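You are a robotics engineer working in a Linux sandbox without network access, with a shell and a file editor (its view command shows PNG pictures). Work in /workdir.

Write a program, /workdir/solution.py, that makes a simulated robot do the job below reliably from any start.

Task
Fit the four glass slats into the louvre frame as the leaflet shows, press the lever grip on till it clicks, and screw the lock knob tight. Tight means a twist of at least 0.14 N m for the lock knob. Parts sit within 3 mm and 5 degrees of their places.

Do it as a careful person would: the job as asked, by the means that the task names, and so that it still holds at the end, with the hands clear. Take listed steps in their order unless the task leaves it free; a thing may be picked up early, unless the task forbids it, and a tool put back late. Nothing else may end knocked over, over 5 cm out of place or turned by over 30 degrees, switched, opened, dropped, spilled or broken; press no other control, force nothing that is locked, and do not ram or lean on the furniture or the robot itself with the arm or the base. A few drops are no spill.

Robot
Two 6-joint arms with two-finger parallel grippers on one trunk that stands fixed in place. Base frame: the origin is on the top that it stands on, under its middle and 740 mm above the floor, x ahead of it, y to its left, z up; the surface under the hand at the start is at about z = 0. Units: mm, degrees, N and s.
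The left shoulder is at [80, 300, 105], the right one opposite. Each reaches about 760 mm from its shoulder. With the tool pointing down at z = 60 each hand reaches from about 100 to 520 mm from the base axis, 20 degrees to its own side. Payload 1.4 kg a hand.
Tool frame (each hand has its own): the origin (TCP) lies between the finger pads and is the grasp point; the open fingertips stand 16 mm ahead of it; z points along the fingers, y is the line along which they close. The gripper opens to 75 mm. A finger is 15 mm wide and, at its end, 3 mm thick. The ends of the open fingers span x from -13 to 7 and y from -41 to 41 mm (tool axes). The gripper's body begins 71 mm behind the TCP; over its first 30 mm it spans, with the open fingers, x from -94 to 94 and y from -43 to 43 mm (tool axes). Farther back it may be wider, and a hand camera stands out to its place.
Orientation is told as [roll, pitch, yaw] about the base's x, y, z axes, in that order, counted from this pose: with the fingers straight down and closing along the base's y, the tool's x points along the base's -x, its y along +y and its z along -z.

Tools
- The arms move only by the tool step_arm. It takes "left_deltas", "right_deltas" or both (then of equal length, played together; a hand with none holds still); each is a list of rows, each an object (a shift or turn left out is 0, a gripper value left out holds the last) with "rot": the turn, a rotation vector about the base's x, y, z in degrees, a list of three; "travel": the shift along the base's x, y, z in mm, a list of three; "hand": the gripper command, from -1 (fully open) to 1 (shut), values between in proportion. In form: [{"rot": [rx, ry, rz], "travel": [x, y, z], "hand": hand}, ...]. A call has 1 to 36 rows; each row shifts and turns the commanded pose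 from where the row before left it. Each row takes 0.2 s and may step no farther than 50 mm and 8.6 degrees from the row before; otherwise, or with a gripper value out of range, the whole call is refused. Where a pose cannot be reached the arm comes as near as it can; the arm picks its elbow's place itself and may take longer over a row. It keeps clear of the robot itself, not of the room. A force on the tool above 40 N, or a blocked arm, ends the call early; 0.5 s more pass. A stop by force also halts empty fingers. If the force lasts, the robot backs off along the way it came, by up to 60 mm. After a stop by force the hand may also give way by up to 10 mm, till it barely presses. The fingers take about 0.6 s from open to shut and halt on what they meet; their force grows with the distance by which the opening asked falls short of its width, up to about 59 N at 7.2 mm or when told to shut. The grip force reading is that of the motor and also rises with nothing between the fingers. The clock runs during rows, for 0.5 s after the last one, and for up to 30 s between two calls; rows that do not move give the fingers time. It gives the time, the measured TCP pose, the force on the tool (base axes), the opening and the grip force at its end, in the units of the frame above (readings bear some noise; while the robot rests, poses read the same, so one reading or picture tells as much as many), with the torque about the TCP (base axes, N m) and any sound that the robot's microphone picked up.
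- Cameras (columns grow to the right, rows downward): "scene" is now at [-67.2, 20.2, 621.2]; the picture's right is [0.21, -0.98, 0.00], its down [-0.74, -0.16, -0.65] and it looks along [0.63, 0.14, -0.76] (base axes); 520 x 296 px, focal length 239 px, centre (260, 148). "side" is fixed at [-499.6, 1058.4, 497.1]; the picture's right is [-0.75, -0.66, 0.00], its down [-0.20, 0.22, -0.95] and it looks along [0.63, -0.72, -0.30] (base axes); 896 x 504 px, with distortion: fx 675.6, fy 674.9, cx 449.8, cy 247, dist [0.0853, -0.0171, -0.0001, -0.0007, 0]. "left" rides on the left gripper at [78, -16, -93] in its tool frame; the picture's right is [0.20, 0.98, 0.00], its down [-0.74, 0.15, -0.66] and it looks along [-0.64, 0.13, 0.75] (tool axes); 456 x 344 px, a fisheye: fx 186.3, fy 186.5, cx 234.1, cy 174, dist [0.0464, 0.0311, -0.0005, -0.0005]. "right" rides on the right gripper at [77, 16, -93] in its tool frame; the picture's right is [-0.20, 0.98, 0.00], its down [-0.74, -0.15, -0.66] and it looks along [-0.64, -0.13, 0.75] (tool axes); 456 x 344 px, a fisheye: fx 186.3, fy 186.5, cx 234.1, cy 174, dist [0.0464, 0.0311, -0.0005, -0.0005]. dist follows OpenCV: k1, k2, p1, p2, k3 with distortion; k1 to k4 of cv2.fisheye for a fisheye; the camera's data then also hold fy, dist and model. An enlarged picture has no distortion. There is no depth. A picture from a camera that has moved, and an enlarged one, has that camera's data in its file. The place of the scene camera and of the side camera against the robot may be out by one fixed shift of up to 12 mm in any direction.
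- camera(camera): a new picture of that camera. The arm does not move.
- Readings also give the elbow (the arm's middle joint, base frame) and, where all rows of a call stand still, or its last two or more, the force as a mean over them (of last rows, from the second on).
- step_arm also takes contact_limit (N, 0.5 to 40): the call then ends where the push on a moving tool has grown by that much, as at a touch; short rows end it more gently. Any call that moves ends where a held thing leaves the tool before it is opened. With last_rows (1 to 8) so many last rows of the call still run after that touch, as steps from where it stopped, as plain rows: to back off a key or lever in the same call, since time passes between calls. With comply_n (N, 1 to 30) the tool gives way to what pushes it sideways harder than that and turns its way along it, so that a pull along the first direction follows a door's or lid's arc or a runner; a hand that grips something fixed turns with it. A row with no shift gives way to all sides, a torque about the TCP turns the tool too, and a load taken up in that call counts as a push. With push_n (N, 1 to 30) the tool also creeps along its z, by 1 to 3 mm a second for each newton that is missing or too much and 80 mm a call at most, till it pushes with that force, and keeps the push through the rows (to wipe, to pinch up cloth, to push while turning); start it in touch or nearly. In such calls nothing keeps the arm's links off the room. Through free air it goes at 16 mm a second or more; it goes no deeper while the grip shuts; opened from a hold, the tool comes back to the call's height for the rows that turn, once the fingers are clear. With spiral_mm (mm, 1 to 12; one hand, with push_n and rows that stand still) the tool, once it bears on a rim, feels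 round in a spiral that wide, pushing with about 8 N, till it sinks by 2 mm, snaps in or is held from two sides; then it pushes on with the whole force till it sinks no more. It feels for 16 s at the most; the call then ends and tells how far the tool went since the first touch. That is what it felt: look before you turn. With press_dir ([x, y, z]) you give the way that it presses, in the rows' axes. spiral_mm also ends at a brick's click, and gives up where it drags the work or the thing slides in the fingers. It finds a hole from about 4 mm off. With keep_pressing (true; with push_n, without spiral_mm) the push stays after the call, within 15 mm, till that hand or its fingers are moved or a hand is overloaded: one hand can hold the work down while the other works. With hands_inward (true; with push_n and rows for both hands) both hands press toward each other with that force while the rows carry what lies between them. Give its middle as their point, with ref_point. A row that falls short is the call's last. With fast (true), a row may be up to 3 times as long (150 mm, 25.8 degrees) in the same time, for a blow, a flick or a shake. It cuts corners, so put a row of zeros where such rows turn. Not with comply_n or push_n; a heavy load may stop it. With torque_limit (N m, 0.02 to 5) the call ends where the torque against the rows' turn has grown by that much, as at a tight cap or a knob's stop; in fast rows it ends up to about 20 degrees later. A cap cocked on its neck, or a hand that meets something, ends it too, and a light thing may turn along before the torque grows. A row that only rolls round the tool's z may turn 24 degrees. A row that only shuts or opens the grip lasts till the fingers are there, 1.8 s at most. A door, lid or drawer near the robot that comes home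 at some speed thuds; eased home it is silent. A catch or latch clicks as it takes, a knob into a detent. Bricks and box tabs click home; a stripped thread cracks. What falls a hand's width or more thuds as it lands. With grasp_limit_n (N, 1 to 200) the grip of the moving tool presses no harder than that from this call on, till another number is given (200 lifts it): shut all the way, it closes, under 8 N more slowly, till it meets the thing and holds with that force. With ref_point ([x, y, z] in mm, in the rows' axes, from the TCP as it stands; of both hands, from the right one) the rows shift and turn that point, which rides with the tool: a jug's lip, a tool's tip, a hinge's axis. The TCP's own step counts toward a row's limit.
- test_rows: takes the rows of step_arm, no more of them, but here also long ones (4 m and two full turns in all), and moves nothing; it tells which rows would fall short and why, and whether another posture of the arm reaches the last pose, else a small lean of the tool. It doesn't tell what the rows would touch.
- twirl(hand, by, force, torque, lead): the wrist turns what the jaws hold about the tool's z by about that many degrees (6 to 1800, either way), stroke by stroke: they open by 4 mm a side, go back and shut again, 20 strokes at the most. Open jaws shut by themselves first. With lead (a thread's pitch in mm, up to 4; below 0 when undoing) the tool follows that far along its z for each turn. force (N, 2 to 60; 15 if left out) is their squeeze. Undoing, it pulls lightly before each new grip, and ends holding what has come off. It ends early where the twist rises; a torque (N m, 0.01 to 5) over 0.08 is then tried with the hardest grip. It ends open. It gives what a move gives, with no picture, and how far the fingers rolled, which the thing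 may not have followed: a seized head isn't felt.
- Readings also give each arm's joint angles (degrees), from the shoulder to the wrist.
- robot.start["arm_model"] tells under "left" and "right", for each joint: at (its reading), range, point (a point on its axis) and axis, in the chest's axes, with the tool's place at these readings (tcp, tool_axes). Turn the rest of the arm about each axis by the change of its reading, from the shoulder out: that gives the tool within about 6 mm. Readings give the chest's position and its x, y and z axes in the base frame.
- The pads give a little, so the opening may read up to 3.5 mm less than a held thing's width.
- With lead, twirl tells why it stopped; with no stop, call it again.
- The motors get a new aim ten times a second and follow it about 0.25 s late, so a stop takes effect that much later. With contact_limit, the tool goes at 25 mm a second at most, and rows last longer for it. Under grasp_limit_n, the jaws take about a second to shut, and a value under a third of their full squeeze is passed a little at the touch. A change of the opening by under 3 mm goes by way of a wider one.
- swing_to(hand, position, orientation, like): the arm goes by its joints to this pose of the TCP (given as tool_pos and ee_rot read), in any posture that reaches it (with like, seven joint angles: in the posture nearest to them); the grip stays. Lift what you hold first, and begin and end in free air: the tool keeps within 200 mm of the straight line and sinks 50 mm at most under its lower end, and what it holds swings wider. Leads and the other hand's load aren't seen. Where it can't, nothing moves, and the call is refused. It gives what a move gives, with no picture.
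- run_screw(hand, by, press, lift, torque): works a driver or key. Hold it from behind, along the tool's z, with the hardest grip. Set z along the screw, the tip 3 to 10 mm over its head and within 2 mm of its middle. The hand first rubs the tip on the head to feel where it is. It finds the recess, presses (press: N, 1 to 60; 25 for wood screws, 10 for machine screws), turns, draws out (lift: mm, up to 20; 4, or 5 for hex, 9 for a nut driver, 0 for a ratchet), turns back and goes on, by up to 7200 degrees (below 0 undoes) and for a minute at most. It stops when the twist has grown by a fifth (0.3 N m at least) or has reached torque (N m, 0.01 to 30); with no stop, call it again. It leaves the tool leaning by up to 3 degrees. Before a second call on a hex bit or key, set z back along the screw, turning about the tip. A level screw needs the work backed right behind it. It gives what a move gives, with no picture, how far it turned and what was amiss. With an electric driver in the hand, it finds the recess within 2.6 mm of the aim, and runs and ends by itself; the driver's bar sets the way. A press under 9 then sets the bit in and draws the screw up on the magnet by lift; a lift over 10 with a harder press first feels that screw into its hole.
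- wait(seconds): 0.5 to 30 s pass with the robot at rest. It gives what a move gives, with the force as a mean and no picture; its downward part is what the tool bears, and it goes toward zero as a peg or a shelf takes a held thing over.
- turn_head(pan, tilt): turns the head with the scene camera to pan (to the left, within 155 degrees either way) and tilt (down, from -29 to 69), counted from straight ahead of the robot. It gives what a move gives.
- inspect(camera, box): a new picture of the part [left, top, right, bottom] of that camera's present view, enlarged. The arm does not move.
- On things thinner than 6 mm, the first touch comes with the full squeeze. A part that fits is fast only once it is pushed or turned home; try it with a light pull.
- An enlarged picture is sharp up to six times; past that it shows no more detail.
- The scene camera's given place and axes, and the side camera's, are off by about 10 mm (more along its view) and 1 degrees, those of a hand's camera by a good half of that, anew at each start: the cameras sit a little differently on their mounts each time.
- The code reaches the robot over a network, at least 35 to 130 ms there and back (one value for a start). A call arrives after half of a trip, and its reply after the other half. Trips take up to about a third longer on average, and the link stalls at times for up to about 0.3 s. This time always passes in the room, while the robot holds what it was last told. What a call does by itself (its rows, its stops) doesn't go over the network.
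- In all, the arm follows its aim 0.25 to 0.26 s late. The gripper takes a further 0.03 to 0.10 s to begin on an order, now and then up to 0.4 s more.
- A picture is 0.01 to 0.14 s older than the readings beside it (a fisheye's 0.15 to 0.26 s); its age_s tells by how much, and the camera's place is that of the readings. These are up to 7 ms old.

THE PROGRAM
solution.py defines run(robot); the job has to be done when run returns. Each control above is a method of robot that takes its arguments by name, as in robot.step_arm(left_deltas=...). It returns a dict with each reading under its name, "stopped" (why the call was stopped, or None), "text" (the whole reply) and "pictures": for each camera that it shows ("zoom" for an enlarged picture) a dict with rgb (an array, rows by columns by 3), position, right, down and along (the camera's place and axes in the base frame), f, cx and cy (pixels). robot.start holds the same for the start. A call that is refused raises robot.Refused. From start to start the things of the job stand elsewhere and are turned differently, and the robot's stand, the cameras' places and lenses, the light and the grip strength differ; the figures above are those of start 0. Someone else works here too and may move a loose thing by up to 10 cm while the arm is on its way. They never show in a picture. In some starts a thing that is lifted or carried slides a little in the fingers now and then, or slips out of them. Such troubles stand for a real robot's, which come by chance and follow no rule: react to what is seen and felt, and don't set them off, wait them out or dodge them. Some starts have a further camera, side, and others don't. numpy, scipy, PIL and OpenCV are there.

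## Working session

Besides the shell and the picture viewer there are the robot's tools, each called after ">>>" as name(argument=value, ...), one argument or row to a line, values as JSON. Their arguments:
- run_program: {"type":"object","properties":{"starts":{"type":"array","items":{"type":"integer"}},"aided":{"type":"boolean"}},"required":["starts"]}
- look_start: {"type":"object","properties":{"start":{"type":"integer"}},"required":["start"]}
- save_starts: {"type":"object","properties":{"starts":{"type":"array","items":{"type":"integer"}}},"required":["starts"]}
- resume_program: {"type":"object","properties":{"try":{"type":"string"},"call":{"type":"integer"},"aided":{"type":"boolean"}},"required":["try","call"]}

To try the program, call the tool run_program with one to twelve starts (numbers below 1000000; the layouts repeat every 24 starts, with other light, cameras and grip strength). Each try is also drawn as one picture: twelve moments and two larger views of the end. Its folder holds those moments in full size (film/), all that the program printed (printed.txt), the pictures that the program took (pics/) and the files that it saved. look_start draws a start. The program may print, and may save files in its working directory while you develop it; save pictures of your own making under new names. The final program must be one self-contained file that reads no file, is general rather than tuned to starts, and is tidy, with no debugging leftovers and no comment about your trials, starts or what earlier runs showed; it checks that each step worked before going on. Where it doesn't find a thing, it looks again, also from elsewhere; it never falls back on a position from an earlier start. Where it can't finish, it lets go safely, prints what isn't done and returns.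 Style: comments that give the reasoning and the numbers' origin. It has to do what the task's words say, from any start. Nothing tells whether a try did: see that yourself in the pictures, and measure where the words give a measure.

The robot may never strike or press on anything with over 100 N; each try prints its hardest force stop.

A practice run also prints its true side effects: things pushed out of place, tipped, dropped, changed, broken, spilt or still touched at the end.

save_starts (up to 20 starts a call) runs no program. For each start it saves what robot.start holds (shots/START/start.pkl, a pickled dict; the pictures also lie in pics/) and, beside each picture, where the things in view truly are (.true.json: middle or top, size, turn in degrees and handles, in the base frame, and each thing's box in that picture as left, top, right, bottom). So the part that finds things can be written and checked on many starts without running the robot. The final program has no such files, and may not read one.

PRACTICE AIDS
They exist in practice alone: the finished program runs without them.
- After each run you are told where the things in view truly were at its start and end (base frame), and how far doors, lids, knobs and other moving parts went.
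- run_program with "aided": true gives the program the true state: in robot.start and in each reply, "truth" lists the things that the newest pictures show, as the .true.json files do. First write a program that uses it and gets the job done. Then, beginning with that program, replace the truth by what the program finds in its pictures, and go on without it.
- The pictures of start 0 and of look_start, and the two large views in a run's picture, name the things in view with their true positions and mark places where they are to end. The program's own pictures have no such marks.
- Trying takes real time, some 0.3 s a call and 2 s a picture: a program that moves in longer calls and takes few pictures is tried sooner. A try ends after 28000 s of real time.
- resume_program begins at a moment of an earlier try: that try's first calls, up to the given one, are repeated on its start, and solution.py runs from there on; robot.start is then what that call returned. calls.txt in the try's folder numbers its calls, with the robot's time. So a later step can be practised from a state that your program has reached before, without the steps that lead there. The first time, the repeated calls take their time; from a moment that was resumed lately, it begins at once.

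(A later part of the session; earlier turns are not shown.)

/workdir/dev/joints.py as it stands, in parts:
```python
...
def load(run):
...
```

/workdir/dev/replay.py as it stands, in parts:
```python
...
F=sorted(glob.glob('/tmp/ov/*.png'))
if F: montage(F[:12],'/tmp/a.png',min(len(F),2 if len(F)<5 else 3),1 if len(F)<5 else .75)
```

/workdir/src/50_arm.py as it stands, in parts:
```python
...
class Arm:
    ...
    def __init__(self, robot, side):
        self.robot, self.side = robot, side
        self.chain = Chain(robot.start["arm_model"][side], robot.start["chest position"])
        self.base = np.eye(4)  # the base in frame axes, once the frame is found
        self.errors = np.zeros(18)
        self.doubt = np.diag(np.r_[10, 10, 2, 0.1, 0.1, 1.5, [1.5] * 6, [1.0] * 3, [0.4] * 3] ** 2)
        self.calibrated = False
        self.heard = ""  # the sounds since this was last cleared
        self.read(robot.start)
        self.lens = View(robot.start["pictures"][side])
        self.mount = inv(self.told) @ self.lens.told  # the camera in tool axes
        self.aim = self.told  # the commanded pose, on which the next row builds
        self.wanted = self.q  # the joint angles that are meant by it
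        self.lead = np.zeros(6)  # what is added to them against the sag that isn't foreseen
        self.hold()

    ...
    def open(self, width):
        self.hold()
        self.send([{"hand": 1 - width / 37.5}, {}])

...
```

```bash
cd /workdir && grep -n 'lever' runs/023_start67/log.txt | head -3; dev/lg 023_start67 . 10000 230 | awk '/rest lever/{f=1} f' | head -48
```

```text
145:152 394s f71 rest lever grip [-98.08 221.84  32.  ] [0. 0. 1.] -> [-97.47 222.22  32.03] [ 0. -0.  1.] 0.75 33
146:152 394s f71 seen lever grip [-97.47 222.22  32.03] 0.00 TRUE [-97. 222.  32.] tilt 0 yaw 103.0
155:153 394s f78 plan lever grip left 0.00 [-26.03  -5.05 126.42  58.09  91.65  54.68] (array([-40., 360.,  20.]), np.float64(0.00011459347208369784))
152 394s f71 rest lever grip [-98.08 221.84 32.] [0. 0. 1.] -> [-97.47 222.22 32.03] [0. -0. 1.] 0.75 33
152 394s f71 seen lever grip [-97.47 222.22 32.03] 0.00 TRUE [-97. 222. 32.] tilt 0 yaw 103.0
153 394s f72 rest lock knob [-120.47 301.65 21.] [0. 0. -1.] -> [-120.3 301.51 21.11] [0. -0. -1.] 0.49 47
153 394s f73 rest lock knob [-121.96 299.74 21.] [0. 0. 1.] -> [-122.25 299.69 21.15] [-0. -0. 1.] 0.98 122
153 394s f74 rest lock knob [-120.66 298.69 25.77] [-0.78 0.45 0.42] -> [-120.78 298.37 25.82] [-0.71 0.41 0.57] 0.47 40
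153 394s f75 rest lock knob [-123.77 300.92 24.01] [0.46 -0.55 0.69] -> [-123.39 301.1 24.04] [0.36 -0.64 0.68] 0.46 40
153 394s f76 rest lock knob [-123.73 301.14 25.77] [0.45 -0.78 0.42] -> [-123.43 301.19 25.83] [0.32 -0.75 0.57] 0.47 41
153 394s f77 rest lock knob [-123.17 298.67 25.8] [0.77 0.64 0.] -> [-122.8 299.28 25.82] [0.73 0.66 -0.15] 0.55 42
153 394s f78 rest lock knob [-120.44 300.56 25.8] [-0.98 -0.17 0.] -> [-119.49 300.03 25.84] [-0.96 -0.18 0.22] 0.41 36
153 394s f78 seen lock knob [-122.25 299.69 21.15] 0.00 TRUE [-122. 299. 21.] tilt 0 yaw -162.0
153 394s f78 plan lever grip left 0.00 [-26.03 -5.05 126.42 58.09 91.65 54.68] (array([-40., 360., 20.]), (0.00011459347208369784))
156 404s f78 creep [-97.47 222.22 98.03] [-0.43 0.34 -1.02] [-0.09 -0.02 0.24 -0.23 0.03 -0.16] [-0.7 -0.7 0.6]
157 404s f79 look left [1.13 -0.68 0.27 -0.21 0.12 0.19] 0.85 261 [0.21 0.23 0.29 0.11 0.08 0.07]
158 404s f80 rest lever grip [-97.46 221.33 32.] [0. 0. 1.] -> [-97.26 222.29 32.08] [0. 0. 1.] 0.98 51
158 404s f81 rest lever grip [-97.34 221.32 22.] [-0. -1. 0.] -> [-97.31 221.94 22.05] [-0. -1. 0.01] 0.57 25
158 404s f82 rest lever grip [-97.39 224.15 22.] [0. 1. 0.] -> [-97.3 224.81 22.07] [-0.03 1. 0.] 0.58 26
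158 404s f82 seen lever grip [-97.26 222.29 32.08] 0.00 TRUE [-97. 222. 32.] tilt 0 yaw 103.0
159 407s f82 creep [-97.26 222.29 88.08] [-1.07 0.63 -0.75] [-0. 0.01 0.13 0. 0.34 -0.07] [0. -0.1 -0.3]
160 411s f82 creep [-97.26 222.29 53.08] [-0.65 0.78 -0.62] [-0.08 0.22 -0.06 0.07 0.21 -0.17] [0. 0.5 0.3]
161 414s f82 creep [-97.26 222.29 53.08] [-0.74 0.38 -0.32] [-0.16 -0.19 0.23 -0.14 0.02 -0.09] [1.3 -0.3 0.3]
162 414s f83 look left [0.34 -0.99 -0.13 -0.07 -0.11 0.15] 0.79 233 [0.11 0.13 0.2 0.09 0.1 0.07]
165 418s f83 creep [-97.36 221.55 97.62] [2.35 0.13 -0.33] [0.2 -0.02 0.05 -0.57 -0.04 0.16] [1. 1.1 0.1]
168 423s f84 look left [-0.61 0.15 -0.43 0.04 -0.04 -0.23] 0.94 156 [0.53 0.48 0.56 0.11 0.1 0.1]
169 423s f85 rest lever grip [-97.99 221.69 32.] [0. 0. 1.] -> [-97.74 222.01 32.04] [0. -0. 1.] 0.70 31
169 423s f85 seen lever grip [-97.74 222.01 32.04] 0.00 TRUE [-97. 222. 32.] tilt 0 yaw 103.0
169 423s f85 plan lever grip left 0.00 [-26.27 -4.85 126.16 58.09 91.44 54.53] (array([-40., 360., 20.]), (0.00011459347208369784))
172 432s f85 creep [-97.74 222.01 98.04] [-0.27 0.81 -0.36] [-0.17 0.15 -0.04 0.01 0.05 -0.22] [1.2 0.2 -0.2]
173 432s f86 look left [-0.01 0.46 0.52 -0.14 0.06 0.05] 0.85 263 [0.19 0.22 0.26 0.09 0.08 0.07]
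174 432s f87 rest lever grip [-96.87 221.15 32.] [0. 0. 1.] -> [-97.25 222.26 32.09] [-0. 0. 1.] 0.96 50
174 432s f88 rest lever grip [-97.73 223.81 22.] [0. 1. 0.] -> [-97.61 224.41 22.07] [-0.03 1. 0.01] 0.60 28
174 432s f89 rest lever grip [-97.66 221.01 22.] [-0. -1. 0.] -> [-97.34 221.64 22.04] [-0. -1. 0.01] 0.65 30
174 432s f89 seen lever grip [-97.25 222.26 32.09] 0.00 TRUE [-97. 222. 32.] tilt 0 yaw 103.0
175 435s f89 creep [-97.25 222.26 88.09] [-0.94 0.6 0.09] [-0.08 0.01 -0.05 0.17 0.2 -0.2] [0.4 0.2 -0.1]
176 439s f89 creep [-97.25 222.26 53.09] [-0.21 -0.05 -0.29] [0.09 0.11 -0.03 0.04 0.11 -0.1] [-0.3 0.3 0.4]
177 439s f90 look left [0.05 -0.06 0.42 -0.09 -0.04 -0.03] 0.79 233 [0.11 0.13 0.18 0.09 0.09 0.07]
181 443s f90 creep [-97.23 222.62 97.85] [1.75 0.87 -1.9] [0.1 0.36 0.08 -0.59 0.13 -0.01] [-0.2 -0.3 -0.6]
184 448s f91 look left [-0.65 0.1 -0.18 0.08 -0.17 -0.19] 0.95 156 [0.52 0.48 0.55 0.11 0.1 0.1]
185 448s f92 rest lever grip [-98.18 221.73 32.] [0. 0. 1.] -> [-97.65 222.07 32.05] [0. -0. 1.] 0.70 31
185 448s f92 seen lever grip [-97.65 222.07 32.05] 0.00 TRUE [-97. 222. 32.] tilt 0 yaw 103.0
185 448s f92 plan lever grip left 0.00 [-26.17 -4.86 126.19 58.13 91.44 54.6] (array([-40., 360., 20.]), (0.00011459347208369784))
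188 457s f92 creep [-97.65 222.07 98.05] [-0.24 0.77 -0.6] [-0.07 0.35 -0.15 0.1 0.14 -0.26] [0. 0.7 -0.3]
189 457s f93 look left [-0. 0.24 0.46 -0.07 0.11 0.02] 0.82 254 [0.18 0.21 0.26 0.09 0.08 0.07]
190 457s f94 rest lever grip [-96.78 221.21 32.] [0. 0. 1.] -> [-97.24 222.29 32.07] [-0. 0. 1.] 0.98 51
190 457s f95 rest lever grip [-97.6 221.08 22.] [-0. -1. 0.] -> [-97.4 221.73 22.04] [-0.02 -1. 0.01] 0.65 30
190 457s f96 rest lever grip [-97.66 223.9 22.] [0. 1. 0.] -> [-97.47 224.56 22.06] [-0.03 1. 0.01] 0.55 26
190 457s f96 seen lever grip [-97.24 222.29 32.07] 0.00 TRUE [-97. 222. 32.] tilt 0 yaw 103.0
191 460s f96 creep [-97.24 222.29 88.07] [0.18 0.56 0.2] [0.09 0.09 -0.16 0.07 0.26 0.01] [0.7 0.5 0.5]
192 464s f96 creep [-97.24 222.29 53.07] [-0.51 -0.51 -0.34] [0.19 -0.27 0.28 -0.18 0.16 -0.03] [-0.7 -0.5 0.8]
```

```bash
cd /workdir && cat > dev/pic.py <<'EOF'
# pic.py RUN_start call call ... -> /tmp/a.png montage of the pictures of these calls
import sys, pickle, cv2, numpy as np
rec = pickle.load(open('/workdir/runs/%s/rec.pkl' % sys.argv[1], 'rb'))
ims = []
for c in sys.argv[2:]:
    for k, p in rec[int(c)][2]['pictures'].items():
        if k in ('scene', 'side') and rec[int(c)][0] != 'camera': continue
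        im = cv2.imdecode(p['rgb'], 1)[..., ::-1].copy()
        im = cv2.resize(im, None, fx=400 / im.shape[0], fy=400 / im.shape[0], interpolation=cv2.INTER_AREA)
        cv2.putText(im, c + k, (4, 14), 0, .5, (0, 255, 255), 1); ims.append(im)
rows, cur = [], []
for im in ims:
    if sum(i.shape[1] for i in cur) + im.shape[1] > 1500: rows.append(cur); cur = []
    cur.append(im)
rows.append(cur)
W = max(sum(i.shape[1] for i in r) for r in rows)
cv2.imwrite('/tmp/a.png', np.vstack([np.pad(np.hstack(r), ((0, 0), (0, W - sum(i.shape[1] for i in r)), (0, 0))) for r in rows]))
EOF
python3 dev/pic.py 023_start67 162 163 158; dev/lg 023_start48 . 10000 200 | awk '/seen lever/{f=1} f' | grep -v 'rest lock' | head -24; dev/lg 023_start55 'seen\|TROUBLE' 6; dev/lg 023_start64 'seen\|rest lever' 10
```

```text
189 491s f85 seen lever grip [-114.57 331.53 9.99] 87.92 TRUE [-115. 330. 10.] tilt 89 yaw 179.0
190 491s f89 seen lock knob [-46.31 323.31 12.16] 58.31 TRUE [-47. 322. 13.] tilt 58 yaw -47.0
190 491s f89 plan lever grip left 60.00 [-65.01 37.71 90.03 72.56 72.41 14.96] (array([-130. , 360. , 21.64]), (12.000000000539105))
193 503s f89 creep [-116.15 347.2 64.1] [1.17 0.78 0.07] [0.19 0.04 -0.27 -0.07 0.13 0.19] [1.2 1.1 1.6]
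194 503s f91 look left [-2.65 -1.29 1.05 -0. 0.18 0.54] 0.95 100 [0.71 0.54 0.73 0.19 0.16 0.12]
195 503s f92 rest lever grip [-114.42 330.71 10.] [0. 1. 0.] -> [-114.36 331.64 9.99] [-0. 1. 0.01] 0.79 77
195 503s f93 rest lever grip [-114.27 329.89 10.] [-0. -1. 0.] -> [-114.35 330.8 10.04] [0. -1. 0.] 0.70 69
195 503s f93 seen lever grip [-114.36 331.64 9.99] 89.59 TRUE [-115. 330. 10.] tilt 89 yaw 179.0
196 506s f93 creep [-115.92 347.58 53.63] [0.48 -1.1 -1.57] [0.38 0.11 0.13 -0.14 0.5 0.39] [0.3 0.1 0.5]
197 511s f93 creep [-115.92 347.58 18.63] [0.65 -0.38 5.67] [-0.06 -0.9 0.01 0.5 -0.32 0.31] [0.2 0.7 2.6]
198 514s f93 creep [-115.92 347.58 18.63] [0.49 0.01 5.51] [-0.06 -0.31 -0.66 1.16 -0.23 0.22] [0.8 2.6 3.7]
199 517s f93 creep [-115.92 347.58 18.63] [0.63 0.07 5.37] [-0.06 -0.01 -0.95 1.44 -0.3 0.11] [2.2 5.4 6.9]
200 517s f94 look left [0.3 -0.13 -0.09 0.06 0.07 -0.11] 0.79 65 [0.69 0.52 0.97 0.23 0.22 0.12]
204 521s f94 creep [-116.31 347.22 63.65] [1.85 2.62 -8.74] [0.29 1.15 -0.03 -1.34 0.32 -0.02] [0.3 2.4 -0.9]
207 528s f95 look left [0.28 0.36 -0.41 0.05 0.12 -0.3] 0.96 244 [0.45 0.53 0.4 0.11 0.09 0.08]
208 528s f96 rest lever grip [-114.33 332.03 10.] [0. 1. 0.] -> [-114.57 331.31 9.97] [-0.01 1. 0.03] 0.95 77
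208 528s f97 rest lever grip [-114.72 329.04 10.] [-0. -1. 0.] -> [-114.54 327.62 9.92] [-0. -1. -0.] 0.97 61
208 528s f98 rest lever grip [-116.36 325.56 20.] [0. 0. 1.] -> [-114.22 325.51 20.04] [-0. 0. 1.] 0.16 10
208 528s f98 seen lever grip [-114.57 331.31 9.97] 88.04 TRUE [-115. 330. 10.] tilt 89 yaw 179.0
208 528s f98 plan lever grip left 60.00 [-65.36 37.41 90.36 72.43 72.31 14.63] (array([-130. , 360. , 21.64]), (12.000000000539105))
211 539s f98 creep [-116.16 347. 64.04] [0.5 -1.54 -1.46] [0.33 -0.15 0.49 -0.4 0.28 0.24] [0.7 0. -0.5]
212 539s f99 look left [-0.38 -0.76 0.87 -0.12 -0.1 0.37] 0.95 104 [0.64 0.5 0.68 0.17 0.15 0.11]
213 539s f100 rest lever grip [-114.42 330.49 10.] [0. 1. 0.] -> [-114.23 331.28 9.99] [-0. 1. 0.01] 0.80 79
213 539s f101 rest lever grip [-114.13 328.87 10.] [-0. -1. 0.] -> [-114.21 329.28 9.92] [0. -1. 0.] 0.74 73
163 426s f91 seen lever grip [83.87 326.75 9.84] 89.92 TRUE [83. 330. 10.] tilt 89 yaw -179.0
164 430s f91 TROUBLE no hand gets at the lever grip
167 438s f91 TROUBLE no hand gets at the lever grip
170 446s f91 TROUBLE no hand gets at the lever grip
173 453s f91 TROUBLE no hand gets at the lever grip
176 460s f91 TROUBLE no hand gets at the lever grip
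160 396s f96 rest lever grip [-55.23 328.62 10.] [-0. -1. 0.] -> [-54.33 330.42 10.12] [0.01 -1. 0.04] 0.77 78
160 396s f96 seen lever grip [-54.33 331.94 10.03] 89.01 TRUE [-54. 332. 10.] tilt 89 yaw 2.0
167 412s f98 rest lever grip [-56.34 328.86 10.] [-0. -1. 0.] -> [-54.51 328.01 9.8] [0.01 -1. 0.01] 0.78 73
167 412s f99 rest lever grip [-55.85 330.73 10.] [0. 1. 0.] -> [-54.58 329.33 9.86] [-0.01 1. 0.01] 0.80 77
167 412s f100 rest lever grip [-59.3 335.27 20.] [0. 0. 1.] -> [-58.09 333.42 19.98] [0. -0. 1.] 0.26 19
167 412s f100 seen lever grip [-54.58 329.33 9.86] 89.59 TRUE [-54. 332. 10.] tilt 89 yaw 2.0
173 425s f102 rest lever grip [-56.47 329.79 10.] [-0. -1. 0.] -> [-54.59 328.04 9.76] [0.01 -1. 0.01] 0.81 76
173 425s f103 rest lever grip [-56.47 329.79 10.] [0. 1. 0.] -> [-54.67 329.43 9.87] [-0.01 1. 0.01] 0.78 74
173 425s f104 rest lever grip [-59.28 335.48 20.] [0. 0. 1.] -> [-58.22 333.56 19.99] [0. -0. 1.] 0.29 21
173 425s f104 seen lever grip [-54.59 328.04 9.76] 89.61 TRUE [-54. 332. 10.] tilt 89 yaw 2.0
```

View /tmp/a.png

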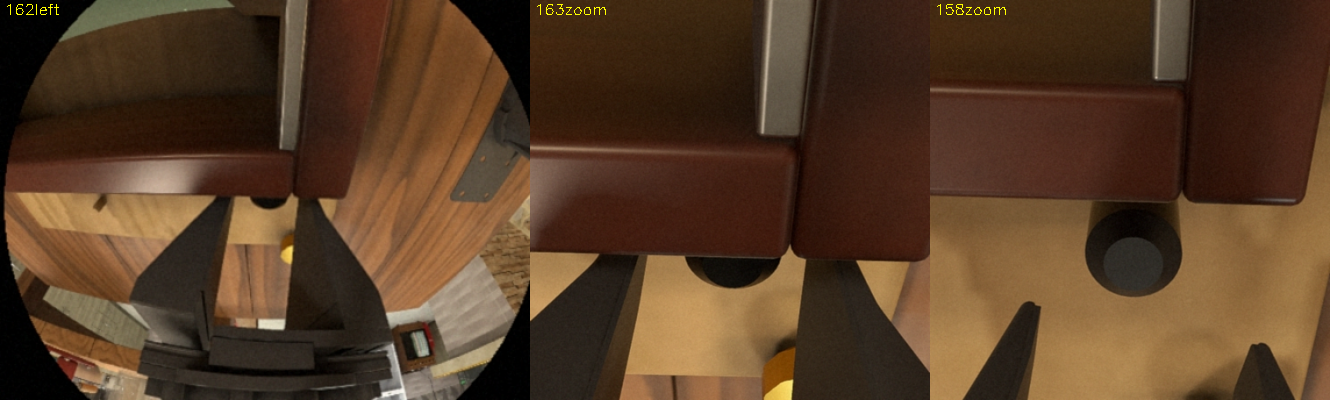

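```bash
cd /workdir && python3 dev/pic.py 023_start48 189 194 195 200 201 208; cp /tmp/a.png /tmp/b.png;  python3 dev/pic.py 023_start64 159 160 167 173; cp /tmp/a.png /tmp/c.png; ls runs/023_start48/film
```

```text
00_0s.png
01_56s.png
02_100s.png
03_170s.png
04_275s.png
05_389s.png
06_605s.png
07_787s.png
08_974s.png
09_1204s.png
10_1411s.png
11_1703s.png
```

View /tmp/b.png

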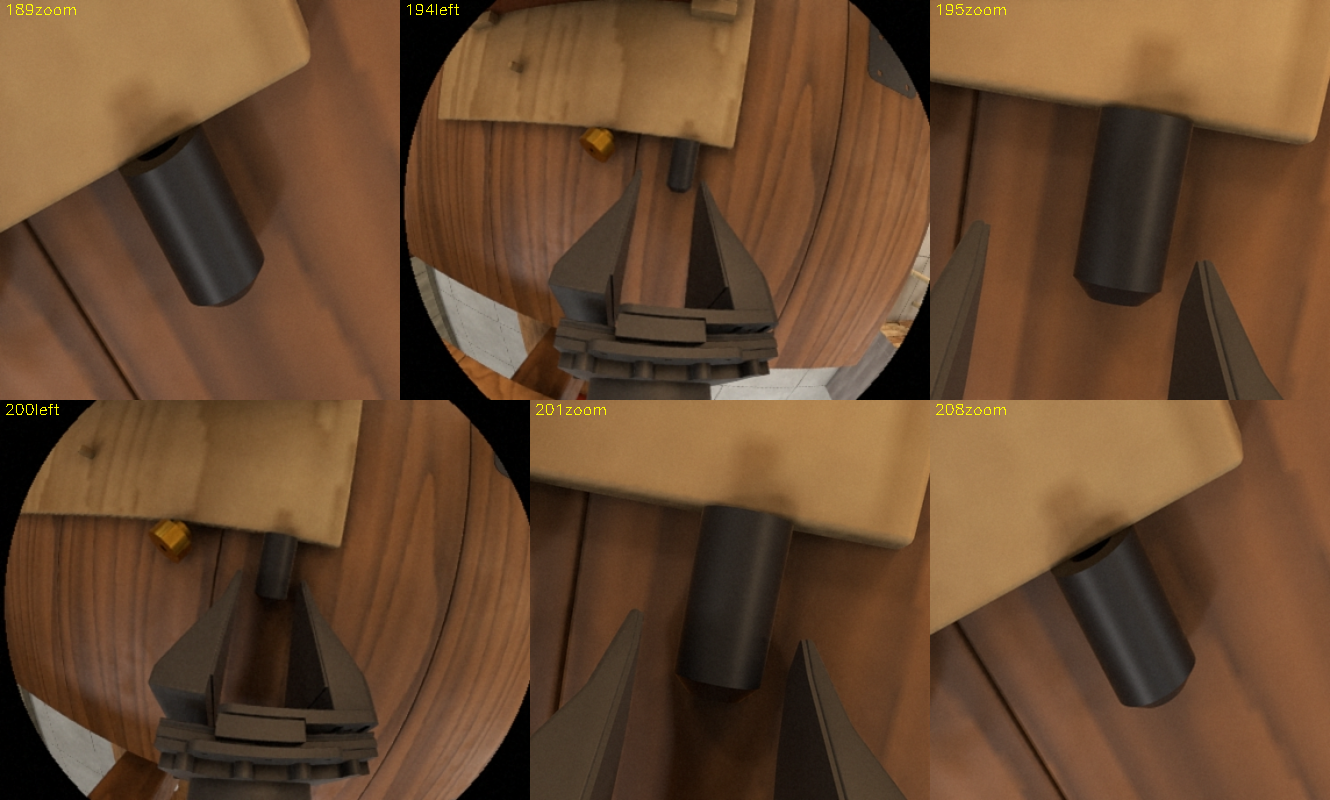

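View /tmp/c.png

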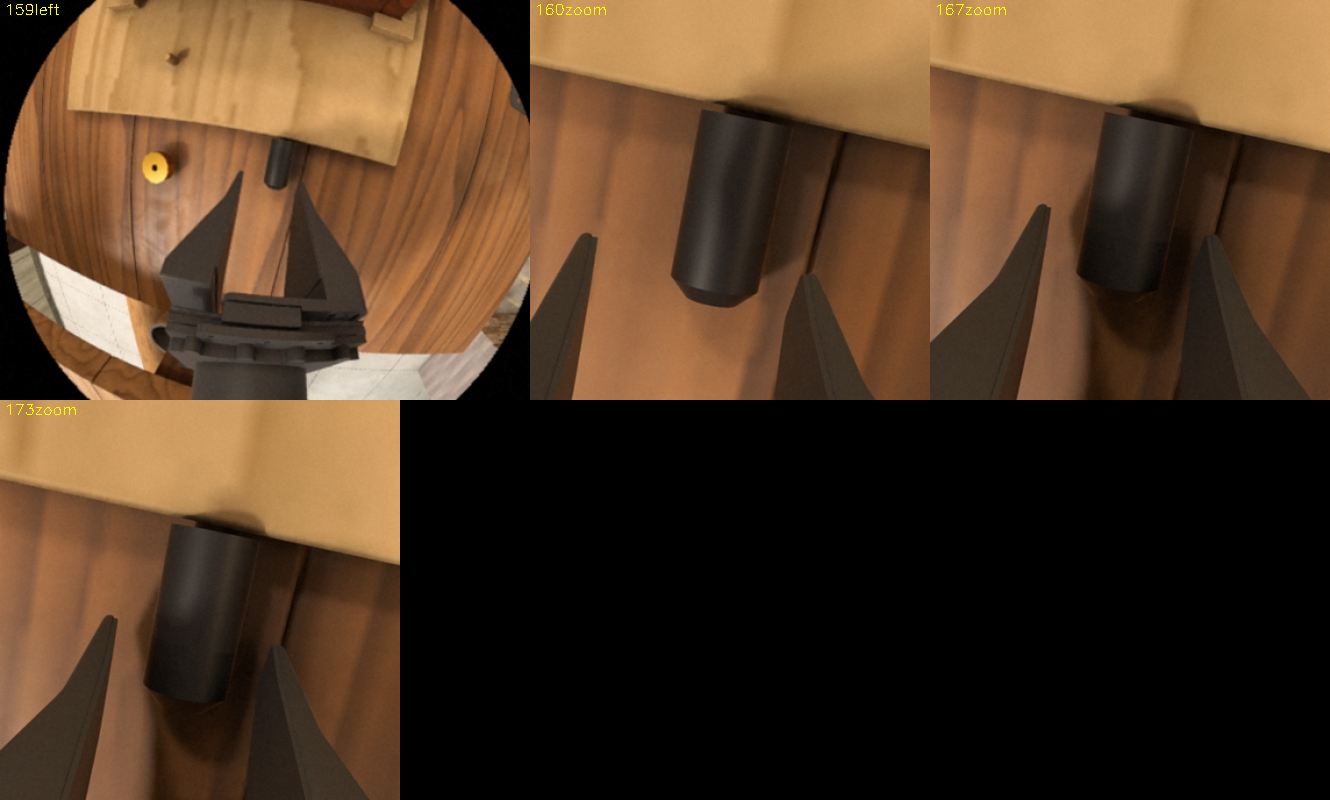

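```bash
cd /workdir && dev/lg 023_start64 . 10000 200 | awk '/seen lever/{f=1} f' | grep -v 'rest lock' | head -32; dev/lg 023_start48 'creep.* 1[78]\.[0-9]*\] \[' 12; cat src/30_vision.py
```

```text
154 382s f85 seen lever grip [-54.3 332.19 10.08] 88.50 TRUE [-54. 332. 10.] tilt 89 yaw 2.0
155 382s f92 seen lock knob [53.6 354.42 9.19] 0.00 TRUE [53. 354. 9.] tilt 0 yaw -7.0
155 382s f92 plan lever grip left 65.00 [-57.61 41.8 80.9 73.11 66.17 29.14] (array([-130., 360., 10.]), (89.99999999999999))
158 396s f92 creep [-56.06 347.15 64.4] [0.7 -1.06 0.59] [0.23 -0.04 -0.09 0.21 0.22 0.55] [-0.7 -0.5 0.]
159 396s f94 look left [-0.48 -0.73 2.73 -0.07 0.07 0.19] 0.93 115 [0.79 0.5 0.58 0.19 0.15 0.1]
160 396s f95 rest lever grip [-55.58 330.23 10.] [0. 1. 0.] -> [-54.33 331.94 10.03] [-0.01 1. 0.02] 0.86 84
160 396s f96 rest lever grip [-55.23 328.62 10.] [-0. -1. 0.] -> [-54.33 330.42 10.12] [0.01 -1. 0.04] 0.77 78
160 396s f96 seen lever grip [-54.33 331.94 10.03] 89.01 TRUE [-54. 332. 10.] tilt 89 yaw 2.0
161 399s f96 creep [-56.06 347. 54.22] [-0.68 -1.55 2.54] [0.15 -0.33 -0.04 0.55 0.32 0.33] [-0.5 1.4 0.4]
162 403s f96 creep [-56.06 347. 19.22] [-0.77 -0.39 3.64] [-0.06 -0.27 -0.33 0.82 0.09 0.24] [-0.4 -0.8 1.6]
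163 406s f96 creep [-56.06 347. 19.22] [-0.25 -1.1 3.25] [-0.04 -0.3 -0.09 0.61 -0.18 0.21] [0.4 2.2 3.]
164 409s f96 creep [-56.06 347. 19.22] [-0.67 -0.69 3.27] [-0.13 -0.17 -0.27 0.8 -0.19 0.13] [0.4 1.1 2.4]
165 412s f96 creep [-56.06 347. 19.22] [-0.47 -0.99 3.14] [-0.04 -0.22 -0.2 0.72 -0.12 0.13] [2.1 2. 3.8]
166 412s f97 look left [0.33 -0.25 -0.29 0.03 0.06 -0.1] 0.98 113 [0.89 0.46 0.61 0.2 0.17 0.09]
167 412s f98 rest lever grip [-56.34 328.86 10.] [-0. -1. 0.] -> [-54.51 328.01 9.8] [0.01 -1. 0.01] 0.78 73
167 412s f99 rest lever grip [-55.85 330.73 10.] [0. 1. 0.] -> [-54.58 329.33 9.86] [-0.01 1. 0.01] 0.80 77
167 412s f100 rest lever grip [-59.3 335.27 20.] [0. 0. 1.] -> [-58.09 333.42 19.98] [0. -0. 1.] 0.26 19
167 412s f100 seen lever grip [-54.58 329.33 9.86] 89.59 TRUE [-54. 332. 10.] tilt 89 yaw 2.0
168 416s f100 creep [-56.32 344.48 18.89] [-0.58 0.76 3.73] [-0.14 -0.49 -0.16 0.38 0.02 -0.02] [1.2 1.8 3.6]
169 419s f100 creep [-56.32 344.48 18.89] [-0.6 0.78 3.59] [-0.19 -0.43 -0.17 0.39 -0.09 -0.11] [-0.3 0.6 4.8]
170 422s f100 creep [-56.32 344.48 18.89] [-0.52 0.66 3.52] [-0.17 -0.7 0.2 0.04 -0.01 0.29] [-0.6 1. 5.9]
171 425s f100 creep [-56.32 344.48 18.89] [-0.37 1.1 3.42] [-0.19 0.21 -0.99 1.16 -0.1 -0.09] [-0.6 2.4 4.3]
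172 425s f101 look left [0.2 0.11 -0.2 -0.04 0.03 -0.08] 0.99 108 [0.96 0.48 0.65 0.21 0.18 0.09]
173 425s f102 rest lever grip [-56.47 329.79 10.] [-0. -1. 0.] -> [-54.59 328.04 9.76] [0.01 -1. 0.01] 0.81 76
173 425s f103 rest lever grip [-56.47 329.79 10.] [0. 1. 0.] -> [-54.67 329.43 9.87] [-0.01 1. 0.01] 0.78 74
173 425s f104 rest lever grip [-59.28 335.48 20.] [0. 0. 1.] -> [-58.22 333.56 19.99] [0. -0. 1.] 0.29 21
173 425s f104 seen lever grip [-54.59 328.04 9.76] 89.61 TRUE [-54. 332. 10.] tilt 89 yaw 2.0
174 429s f104 creep [-56.62 344.56 64.11] [1.29 -0.51 -14.98] [0.37 1.42 1.2 -2.07 0.32 -0.01] [0.1 -0.6 -1.2]
174 429s f104 TROUBLE no hand gets at the lever grip
175 433s f104 bear (0, 0, 0) (0, 0, 0) [-54.48 342.17 39.66] 28.92 [0.7 0.4 -0.8] [-0.02 0.01 -0.01]
177 437s f104 creep [-55.33 344.05 71.63] [2.56 1.23 -14.91] [0.39 1.6 0.73 -2.05 0.39 0.21] [0.4 0.3 -0.1]
177 437s f104 TROUBLE no hand gets at the lever grip
594 1312s f253 creep [-116.04 347.02 18.86] [0.9 1.08 3.42] [0.02 0.04 -0.85 0.88 -0.06 0.19] [0.6 3.7 2.3]
595 1315s f253 creep [-116.04 347.02 18.86] [0.77 0.48 3.22] [0.03 -0.77 0.15 -0.1 -0.06 0.28] [-1. -0.4 1.7]
596 1318s f253 creep [-116.04 347.02 18.86] [0.51 0.65 3.17] [-0.1 -0.56 -0.02 0.11 -0.25 0.08] [0.2 0. 2.8]
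597 1321s f253 creep [-116.04 347.02 18.86] [0.13 0.86 2.99] [-0.21 -0.28 -0.27 0.39 -0.33 -0.02] [0.6 1.9 2.5]
716 1554s f301 creep [-116.1 347.02 18.79] [-1.63 -1.12 3.11] [-0.13 -0.27 -0.1 0.81 0.15 0.04] [-0.3 -0.5 0.7]
717 1558s f301 creep [-116.1 347.02 18.79] [-1.29 -1.62 2.99] [-0.06 -0.39 0.11 0.63 0.09 0.13] [-1. 0.5 2.7]
718 1560s f301 creep [-116.1 347.02 18.79] [-1.21 -1.37 3.13] [-0.03 0.04 -0.43 1.17 0.13 0.02] [-0.2 4.2 3.9]
719 1564s f301 creep [-116.1 347.02 18.79] [-1.25 -1.52 2.95] [-0.12 -0.34 0.08 0.65 -0.02 0.12] [-0.7 1.1 3.5]
756 1637s f317 creep [-116.01 345.96 18.88] [-0.67 0.05 3.29] [-0.08 0.01 -0.62 1.04 0.13 0.16] [1.3 1.6 2.2]
757 1640s f317 creep [-116.01 345.96 18.88] [-0.77 0.09 3.27] [-0.26 -0.01 -0.48 0.93 -0.24 -0.05] [0.8 2.1 3.]
758 1643s f317 creep [-116.01 345.96 18.88] [-0.48 -0.32 3.23] [-0.17 -0.16 -0.29 0.74 -0.27 -0.15] [-0.1 2.1 3.]
759 1646s f317 creep [-116.01 345.96 18.88] [-0.23 -0.69 3.25] [-0.07 -0.42 -0.02 0.48 -0.16 0.06] [0.2 0.9 1.6]
# ---------------------------------------------------------------- fitting outlines to pictures

def tint(rgb):
    """Red against green, green against purple, and (at a low weight) brightness.

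    They are logarithms, so that their step across an edge is the same in any light.
    """
    r, g, b = np.moveaxis(np.log(np.asarray(rgb, np.float32) + 10), -1, 0)
    return np.stack([r - g, r + b - 2 * g, 0.4 * g], -1)


# Typical colours in the pictures. What isn't listed mirrors its surroundings or is unknown.
TINTS = {name: tint(rgb) for name, rgb in {
    "red": (110, 48, 32), "board": (195, 155, 92), "table": (165, 110, 66),
    "glass": (100, 160, 115), "black": (52, 51, 50), "finger": (62, 55, 48)}.items()}
NEUTRAL = tint((170, 145, 110))


class View:
    """One picture with its lens. `at` is the camera's pose in the axes that a fit works in."""

    def __init__(self, picture):
        self.rgb = np.asarray(picture["rgb"], np.float32)
        self.size = np.array(self.rgb.shape[1::-1])
        self.f = np.array([picture["f"], picture.get("fy", picture["f"])])
        self.centre = np.array([picture["cx"], picture["cy"]]) - 0.5  # as an array index
        self.fisheye = np.r_[1, picture["dist"]] if picture.get("model") == "fisheye" else None
        axes = np.c_[picture["right"], picture["down"], picture["along"]]
        self.told = pose(Rotation.from_matrix(axes).as_matrix(), picture["position"])
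        self.at = np.eye(4)

    def shrink(self, width):
        """Make a square picture coarser, which also takes out its grain."""
        scale = width / self.size[0]
        self.rgb = cv2.resize(self.rgb, (width, width), interpolation=cv2.INTER_AREA)
        self.size, self.f, self.centre = np.array([width, width]), self.f * scale, (self.centre + 0.5) * scale - 0.5
        return self

    def bend(self, theta):
        return theta * np.polyval(self.fisheye[::-1], theta * theta)

    def project(self, points):
        """Pixels of points that are given in the camera's axes."""
        if self.fisheye is None:
            return points[..., :2] / np.maximum(points[..., 2:], 1e-3) * self.f + self.centre
        theta = np.arctan2(norm(points[..., :2], axis=-1), points[..., 2])
        return unit(points[..., :2]) * self.bend(theta)[..., None] * self.f + self.centre

    def rays(self, pixels):
        flat = (pixels - self.centre) / self.f
        radius = norm(flat, axis=-1, keepdims=True)
        if self.fisheye is None:
            theta = np.arctan(radius)
        else:
            table = np.linspace(0, 1.6, 400)
            theta = np.interp(radius, self.bend(table), table)
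        return np.concatenate([unit(flat) * np.sin(theta), np.cos(theta)], -1)

    def shows(self, pixels, border=2):
        inside = ((pixels >= border) & (pixels <= self.size - 1 - border)).all(-1)
        if self.fisheye is not None:  # its round picture ends 65 degrees off the axis
            rim = self.bend(np.radians(64.5)) * self.f[0]
            inside &= norm(pixels - self.centre, axis=-1) < rim - border
        return inside

    def pixels(self, points):
        return self.project(apply(inv(self.at), points))

    def profiles(self, pixels, normals, offsets):
        """Colours along each normal, as a mean of three neighbouring lines."""
        grid = pixels[:, None] + offsets[:, None] * normals[:, None]
        beside = (normals[:, ::-1] * [1, -1])[:, None]
        lines = [cv2.remap(self.rgb, (grid + k * beside).astype(np.float32), None, cv2.INTER_CUBIC,
                           borderMode=cv2.BORDER_REPLICATE) for k in (-1, 0, 1)]
        return np.clip(np.mean(lines, 0), 0, 255), self.shows(grid)


class Outline:
    """Points on the visible outline of a body at pose T, with the colour step to expect at each."""

    def __init__(self, view, body, T, others, spacing):
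        self.view = view
        to_camera = inv(view.at) @ T
        eye = inv(to_camera)[:3, 3]
        points, along, owner = [], [], []
        for index, solid in enumerate(body):
            for a, b in solid.silhouette(eye):
                sweep = np.radians(angle(a - eye, b - eye))
                count = int(sweep * view.f[0] / spacing + 0.7)
                part = (np.arange(count) + 0.5) / max(count, 1)  # even steps in the picture
                near, far = np.sin(part * sweep) * norm(a - eye), np.sin((1 - part) * sweep) * norm(b - eye)
                points += list(a + (near / (near + far))[:, None] * (b - a))
                along += [unit(b - a)] * count
                owner += [index] * count
        points, along = np.reshape(points, (-1, 3)), np.reshape(along, (-1, 3))
        pixels = view.project(apply(to_camera, points))
        keep = view.shows(pixels, 3)
        points, along, pixels, owner = points[keep], along[keep], pixels[keep], np.array(owner, int)[keep]
        normals = unit(view.project(apply(to_camera, points + 0.1 * along)) - pixels)[:, ::-1] * [1, -1]

        # What lies just to either side tells whether a point is hidden, and what it stands against.
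        solids = body + moved(others, inv(T))
        names = np.array([solid.material for solid in solids] + ["room"])
        ahead, behind = (first_hit(solids, eye, view.rays(pixels + k * normals) @ to_camera[:3, :3])[0]
                         for k in (0.7, -0.7))
        normals[ahead == owner] *= -1
        inner, outer = names[owner], names[np.where(ahead == owner, behind, ahead)]
        keep = ((ahead == owner) != (behind == owner)) & (inner != outer)
        keep &= (outer != "vague") | ((inner != "board") & (inner != "metal"))
        keep &= first_hit(solids, eye, unit(points - eye))[1] > norm(points - eye, axis=1) - 1
        keep &= ~((inner == "black") & (outer == "finger"))
        self.points, self.pixels, self.normals = points[keep], pixels[keep], normals[keep]
        self.steps = np.reshape([self.colour_step(a, b) for a, b in zip(inner[keep], outer[keep])], (-1, 3))

        # How many pixels each point goes along its normal for each step of nudge().
        self.slopes = np.stack([((view.project(apply(nudge(to_camera, step), self.points)) - self.pixels)
                                 * self.normals).sum(1) / 0.01 for step in 0.01 * np.eye(6)], 1)

    @staticmethod
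    def colour_step(inner, outer):
        """The direction of the step in tint from outer to inner; zero where any step will do."""
        if inner in ("brass", "brass face", "hole"):
            return np.zeros(3)
        if inner in ("metal", "finger") and outer in ("board", "table", "room"):
            return np.zeros(3)
        return unit(TINTS.get(inner, NEUTRAL) - TINTS.get(outer, NEUTRAL))

    def likeness(self, inner, outer):
        """0 to 1: how much a pair of colours looks like the edge that is expected."""
        step = tint(inner) - tint(outer)
        size = np.where(self.steps.any(1)[:, None], (step * self.steps[:, None]).sum(-1), 0.6 * norm(step, axis=-1))
        return np.tanh(np.maximum(size - 0.03, 0) / 0.25)  # 0.03 is the pictures' grain

    def likeness_along(self, reach):
        colours, shown = self.view.profiles(self.pixels, self.normals, np.arange(-reach - 1.0, reach + 2))
        return np.where(shown[:, 1:-1], self.likeness(colours[:, :-2], colours[:, 2:]), 0.1)

    def nearest_edges(self, reach):
        """Each point's offset to the sharpest fitting edge close by, and its likeness."""
        offsets = np.arange(-reach - 2, reach + 2.1, 0.5)
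        colours, _ = self.view.profiles(self.pixels, self.normals, offsets)
        slope = norm(colours[:, 4:-2] - colours[:, 2:-4], axis=-1)
        before, here, after = slope[:, :-2], slope[:, 1:-1], slope[:, 2:]
        likeness = self.likeness(colours[:, 1:-7], colours[:, 7:-1]) * ((here >= before) & (here > after))
        places = offsets[4:-4] + 0.25 * (before - after) / np.minimum(before - 2 * here + after, -1e-3)
        best = (likeness * np.sqrt(here) * np.exp(-0.5 * (offsets[4:-4] / reach) ** 2)).argmax(1)
        rows = np.arange(len(best))
        return np.clip(places[rows, best], -reach - 1, reach + 1), likeness[rows, best]


class Fit:
    """The pose T of a body at which its outline lies on the edges in the views.

    guess and its covariance prior (see spread) are what is known beforehand; others are solids that may
    hide it or lie behind it. support is the share of the outline that found its edge,
    and doubt the covariance that remains.
    """

    def __init__(self, views, body, guess, prior, others=(), spacing=4, start=None):
        self.views, self.body, self.guess, self.known = views, body, guess, np.linalg.inv(prior)
        self.others, self.spacing = list(others), spacing
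        self.T = guess if start is None else start
        self.support, self.count, self.doubt = 0.0, 0, prior
        for scale in (1.0, 0.3):
            self.search(prior * scale ** 2)
        for reach in (3, 2, 2):
            self.polish(reach)

    def outlines(self, spacing):
        found = [Outline(view, self.body, self.T, self.others, spacing) for view in self.views]
        return [outline for outline in found if len(outline.points) > 3]

    def search(self, cover):
        """Try many poses at once, in ever narrower clouds round the best ones."""
        outlines = self.outlines(1.5 * self.spacing)
        if not outlines:
            return
        slopes = np.vstack([o.slopes for o in outlines]).astype(np.float32)
        reach = int(np.clip(3.5 * np.percentile(((slopes @ cover) * slopes).sum(1), 80) ** 0.5, 4, 90))
        likeness = np.vstack([o.likeness_along(reach) for o in outlines])
        starts = np.arange(len(slopes)) * likeness.shape[1]
        so_far = step_between(self.guess, self.T)
        random = np.random.default_rng(0)
        middle = np.zeros(6)
        for _ in range(12):
            blur = 0.3 * np.sqrt(np.median(((slopes @ cover) * slopes).sum(1))) + 0.5
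            soft = gaussian_filter1d(likeness, blur, axis=1, mode="nearest") * max(blur, 1.0)
            steps = random.multivariate_normal(middle, cover, 700, check_valid="ignore")
            places = np.clip(steps.astype(np.float32) @ slopes.T + (reach + 0.5), 0, 2 * reach).astype(int)
            surprise = (((steps + so_far) @ self.known) * (steps + so_far)).sum(1)
            score = soft.ravel()[places + starts].mean(1) - 0.002 * surprise
            best = steps[score.argsort()[-40:]]
            cover = 0.25 * cover + 0.75 * (best - middle).T @ (best - middle) / len(best)
            middle = best.mean(0)
        self.T = nudge(self.T, middle)

    def polish(self, reach):
        """Least squares on the nearest edges, with little weight on those that disagree."""
        outlines = self.outlines(self.spacing)
        if not outlines:
            return
        slopes = np.vstack([o.slopes for o in outlines])
        offsets, likeness = np.hstack([o.nearest_edges(reach) for o in outlines])
        so_far, step = step_between(self.guess, self.T), np.zeros(6)
        for _ in range(8):
            # Neighbouring points err alike, so each counts as if it were a whole pixel out.
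            weight = likeness / (1 + ((offsets - slopes @ step) / (0.3 * reach)) ** 2)
            knowledge = (slopes.T * weight) @ slopes + self.known
            step = np.linalg.solve(knowledge, (slopes.T * weight) @ offsets - self.known @ so_far)
        self.T = nudge(self.T, step)
        agree = (abs(offsets - slopes @ step) < 1.2) & (likeness > 0.15)
        self.support, self.count = agree.mean(), agree.sum()
        self.doubt = np.linalg.inv(knowledge)


def locate(view, body, prior, others, carried=()):
    """The camera's pose against a body that stands still, and the fit that gave it.

    view.at is the guess. carried are solids that move with the camera.
    """
    guess = camera = view.at
    carried, view.at = moved(carried, inv(guess)), np.eye(4)
    for _ in range(3):  # a long step changes what hides what, so the fit is then repeated
        fit = Fit([view], moved(body, inv(camera)), inv(guess) @ camera, prior,
                  moved(others, inv(camera)) + carried, start=np.eye(4))
        camera = camera @ inv(fit.T)
        if norm(fit.T[:3, 3]) < 2.5 and norm(rotvec(fit.T[:3, :3])) < 0.7:
            break
    view.at = camera
    return camera, fit


def frame_guesses(view):
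    """Likely poses of the frame in base axes, from the pattern of colours of frame, board and slats."""
    samples = [((x, y, 65), "red") for x in (-113, 113) for y in range(-180, 181, 45)]
    samples += [((x, y, 65), "red") for x in (-60, 0, 60) for y in (-188, 188)]
    samples += [((x, y, 85), "glass") for x in range(-75, 76, 25) for y in RACK]
    samples += [((x, 265, 12), "board") for x in range(-120, 161, 40)]
    samples += [((0, y, 12), "board") for y in (-90, -30, 30, 90)]
    samples += [((x, y, 0), "table") for x in (-120, 0, 120) for y in (350, -490)]
    samples += [((x, y, 0), "table") for x in (-200, 220) for y in (-360, -270, -90, 90, 270)]
    points, expected = np.array([p for p, _ in samples], float), np.array([TINTS[name] for _, name in samples])
    seen = cv2.GaussianBlur(tint(view.rgb), (0, 0), view.f[0] / 150)
    places = np.mgrid[120:700:15, -500:501:15, 0:1].reshape(3, -1).T
    found = []
    for yaw in range(0, 360, 10):
        pixels = view.pixels(places[:, None] + points @ rot(Z * yaw).T)
        columns, rows = np.clip(pixels.round().astype(int), 0, view.size - 1).T
        off = seen[rows.T, columns.T] - expected
        off -= np.clip(off.mean(1, keepdims=True), -0.15, 0.15)  # the camera's colour cast
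        misfit = np.where(view.shows(pixels), np.minimum(norm(off, axis=-1), 0.6), 0.5).mean(1)
        found.append((misfit.min(), pose(rot(Z * yaw), places[misfit.argmin()])))
    return [T for _, T in sorted(found, key=lambda entry: entry[0])[:4]]
```

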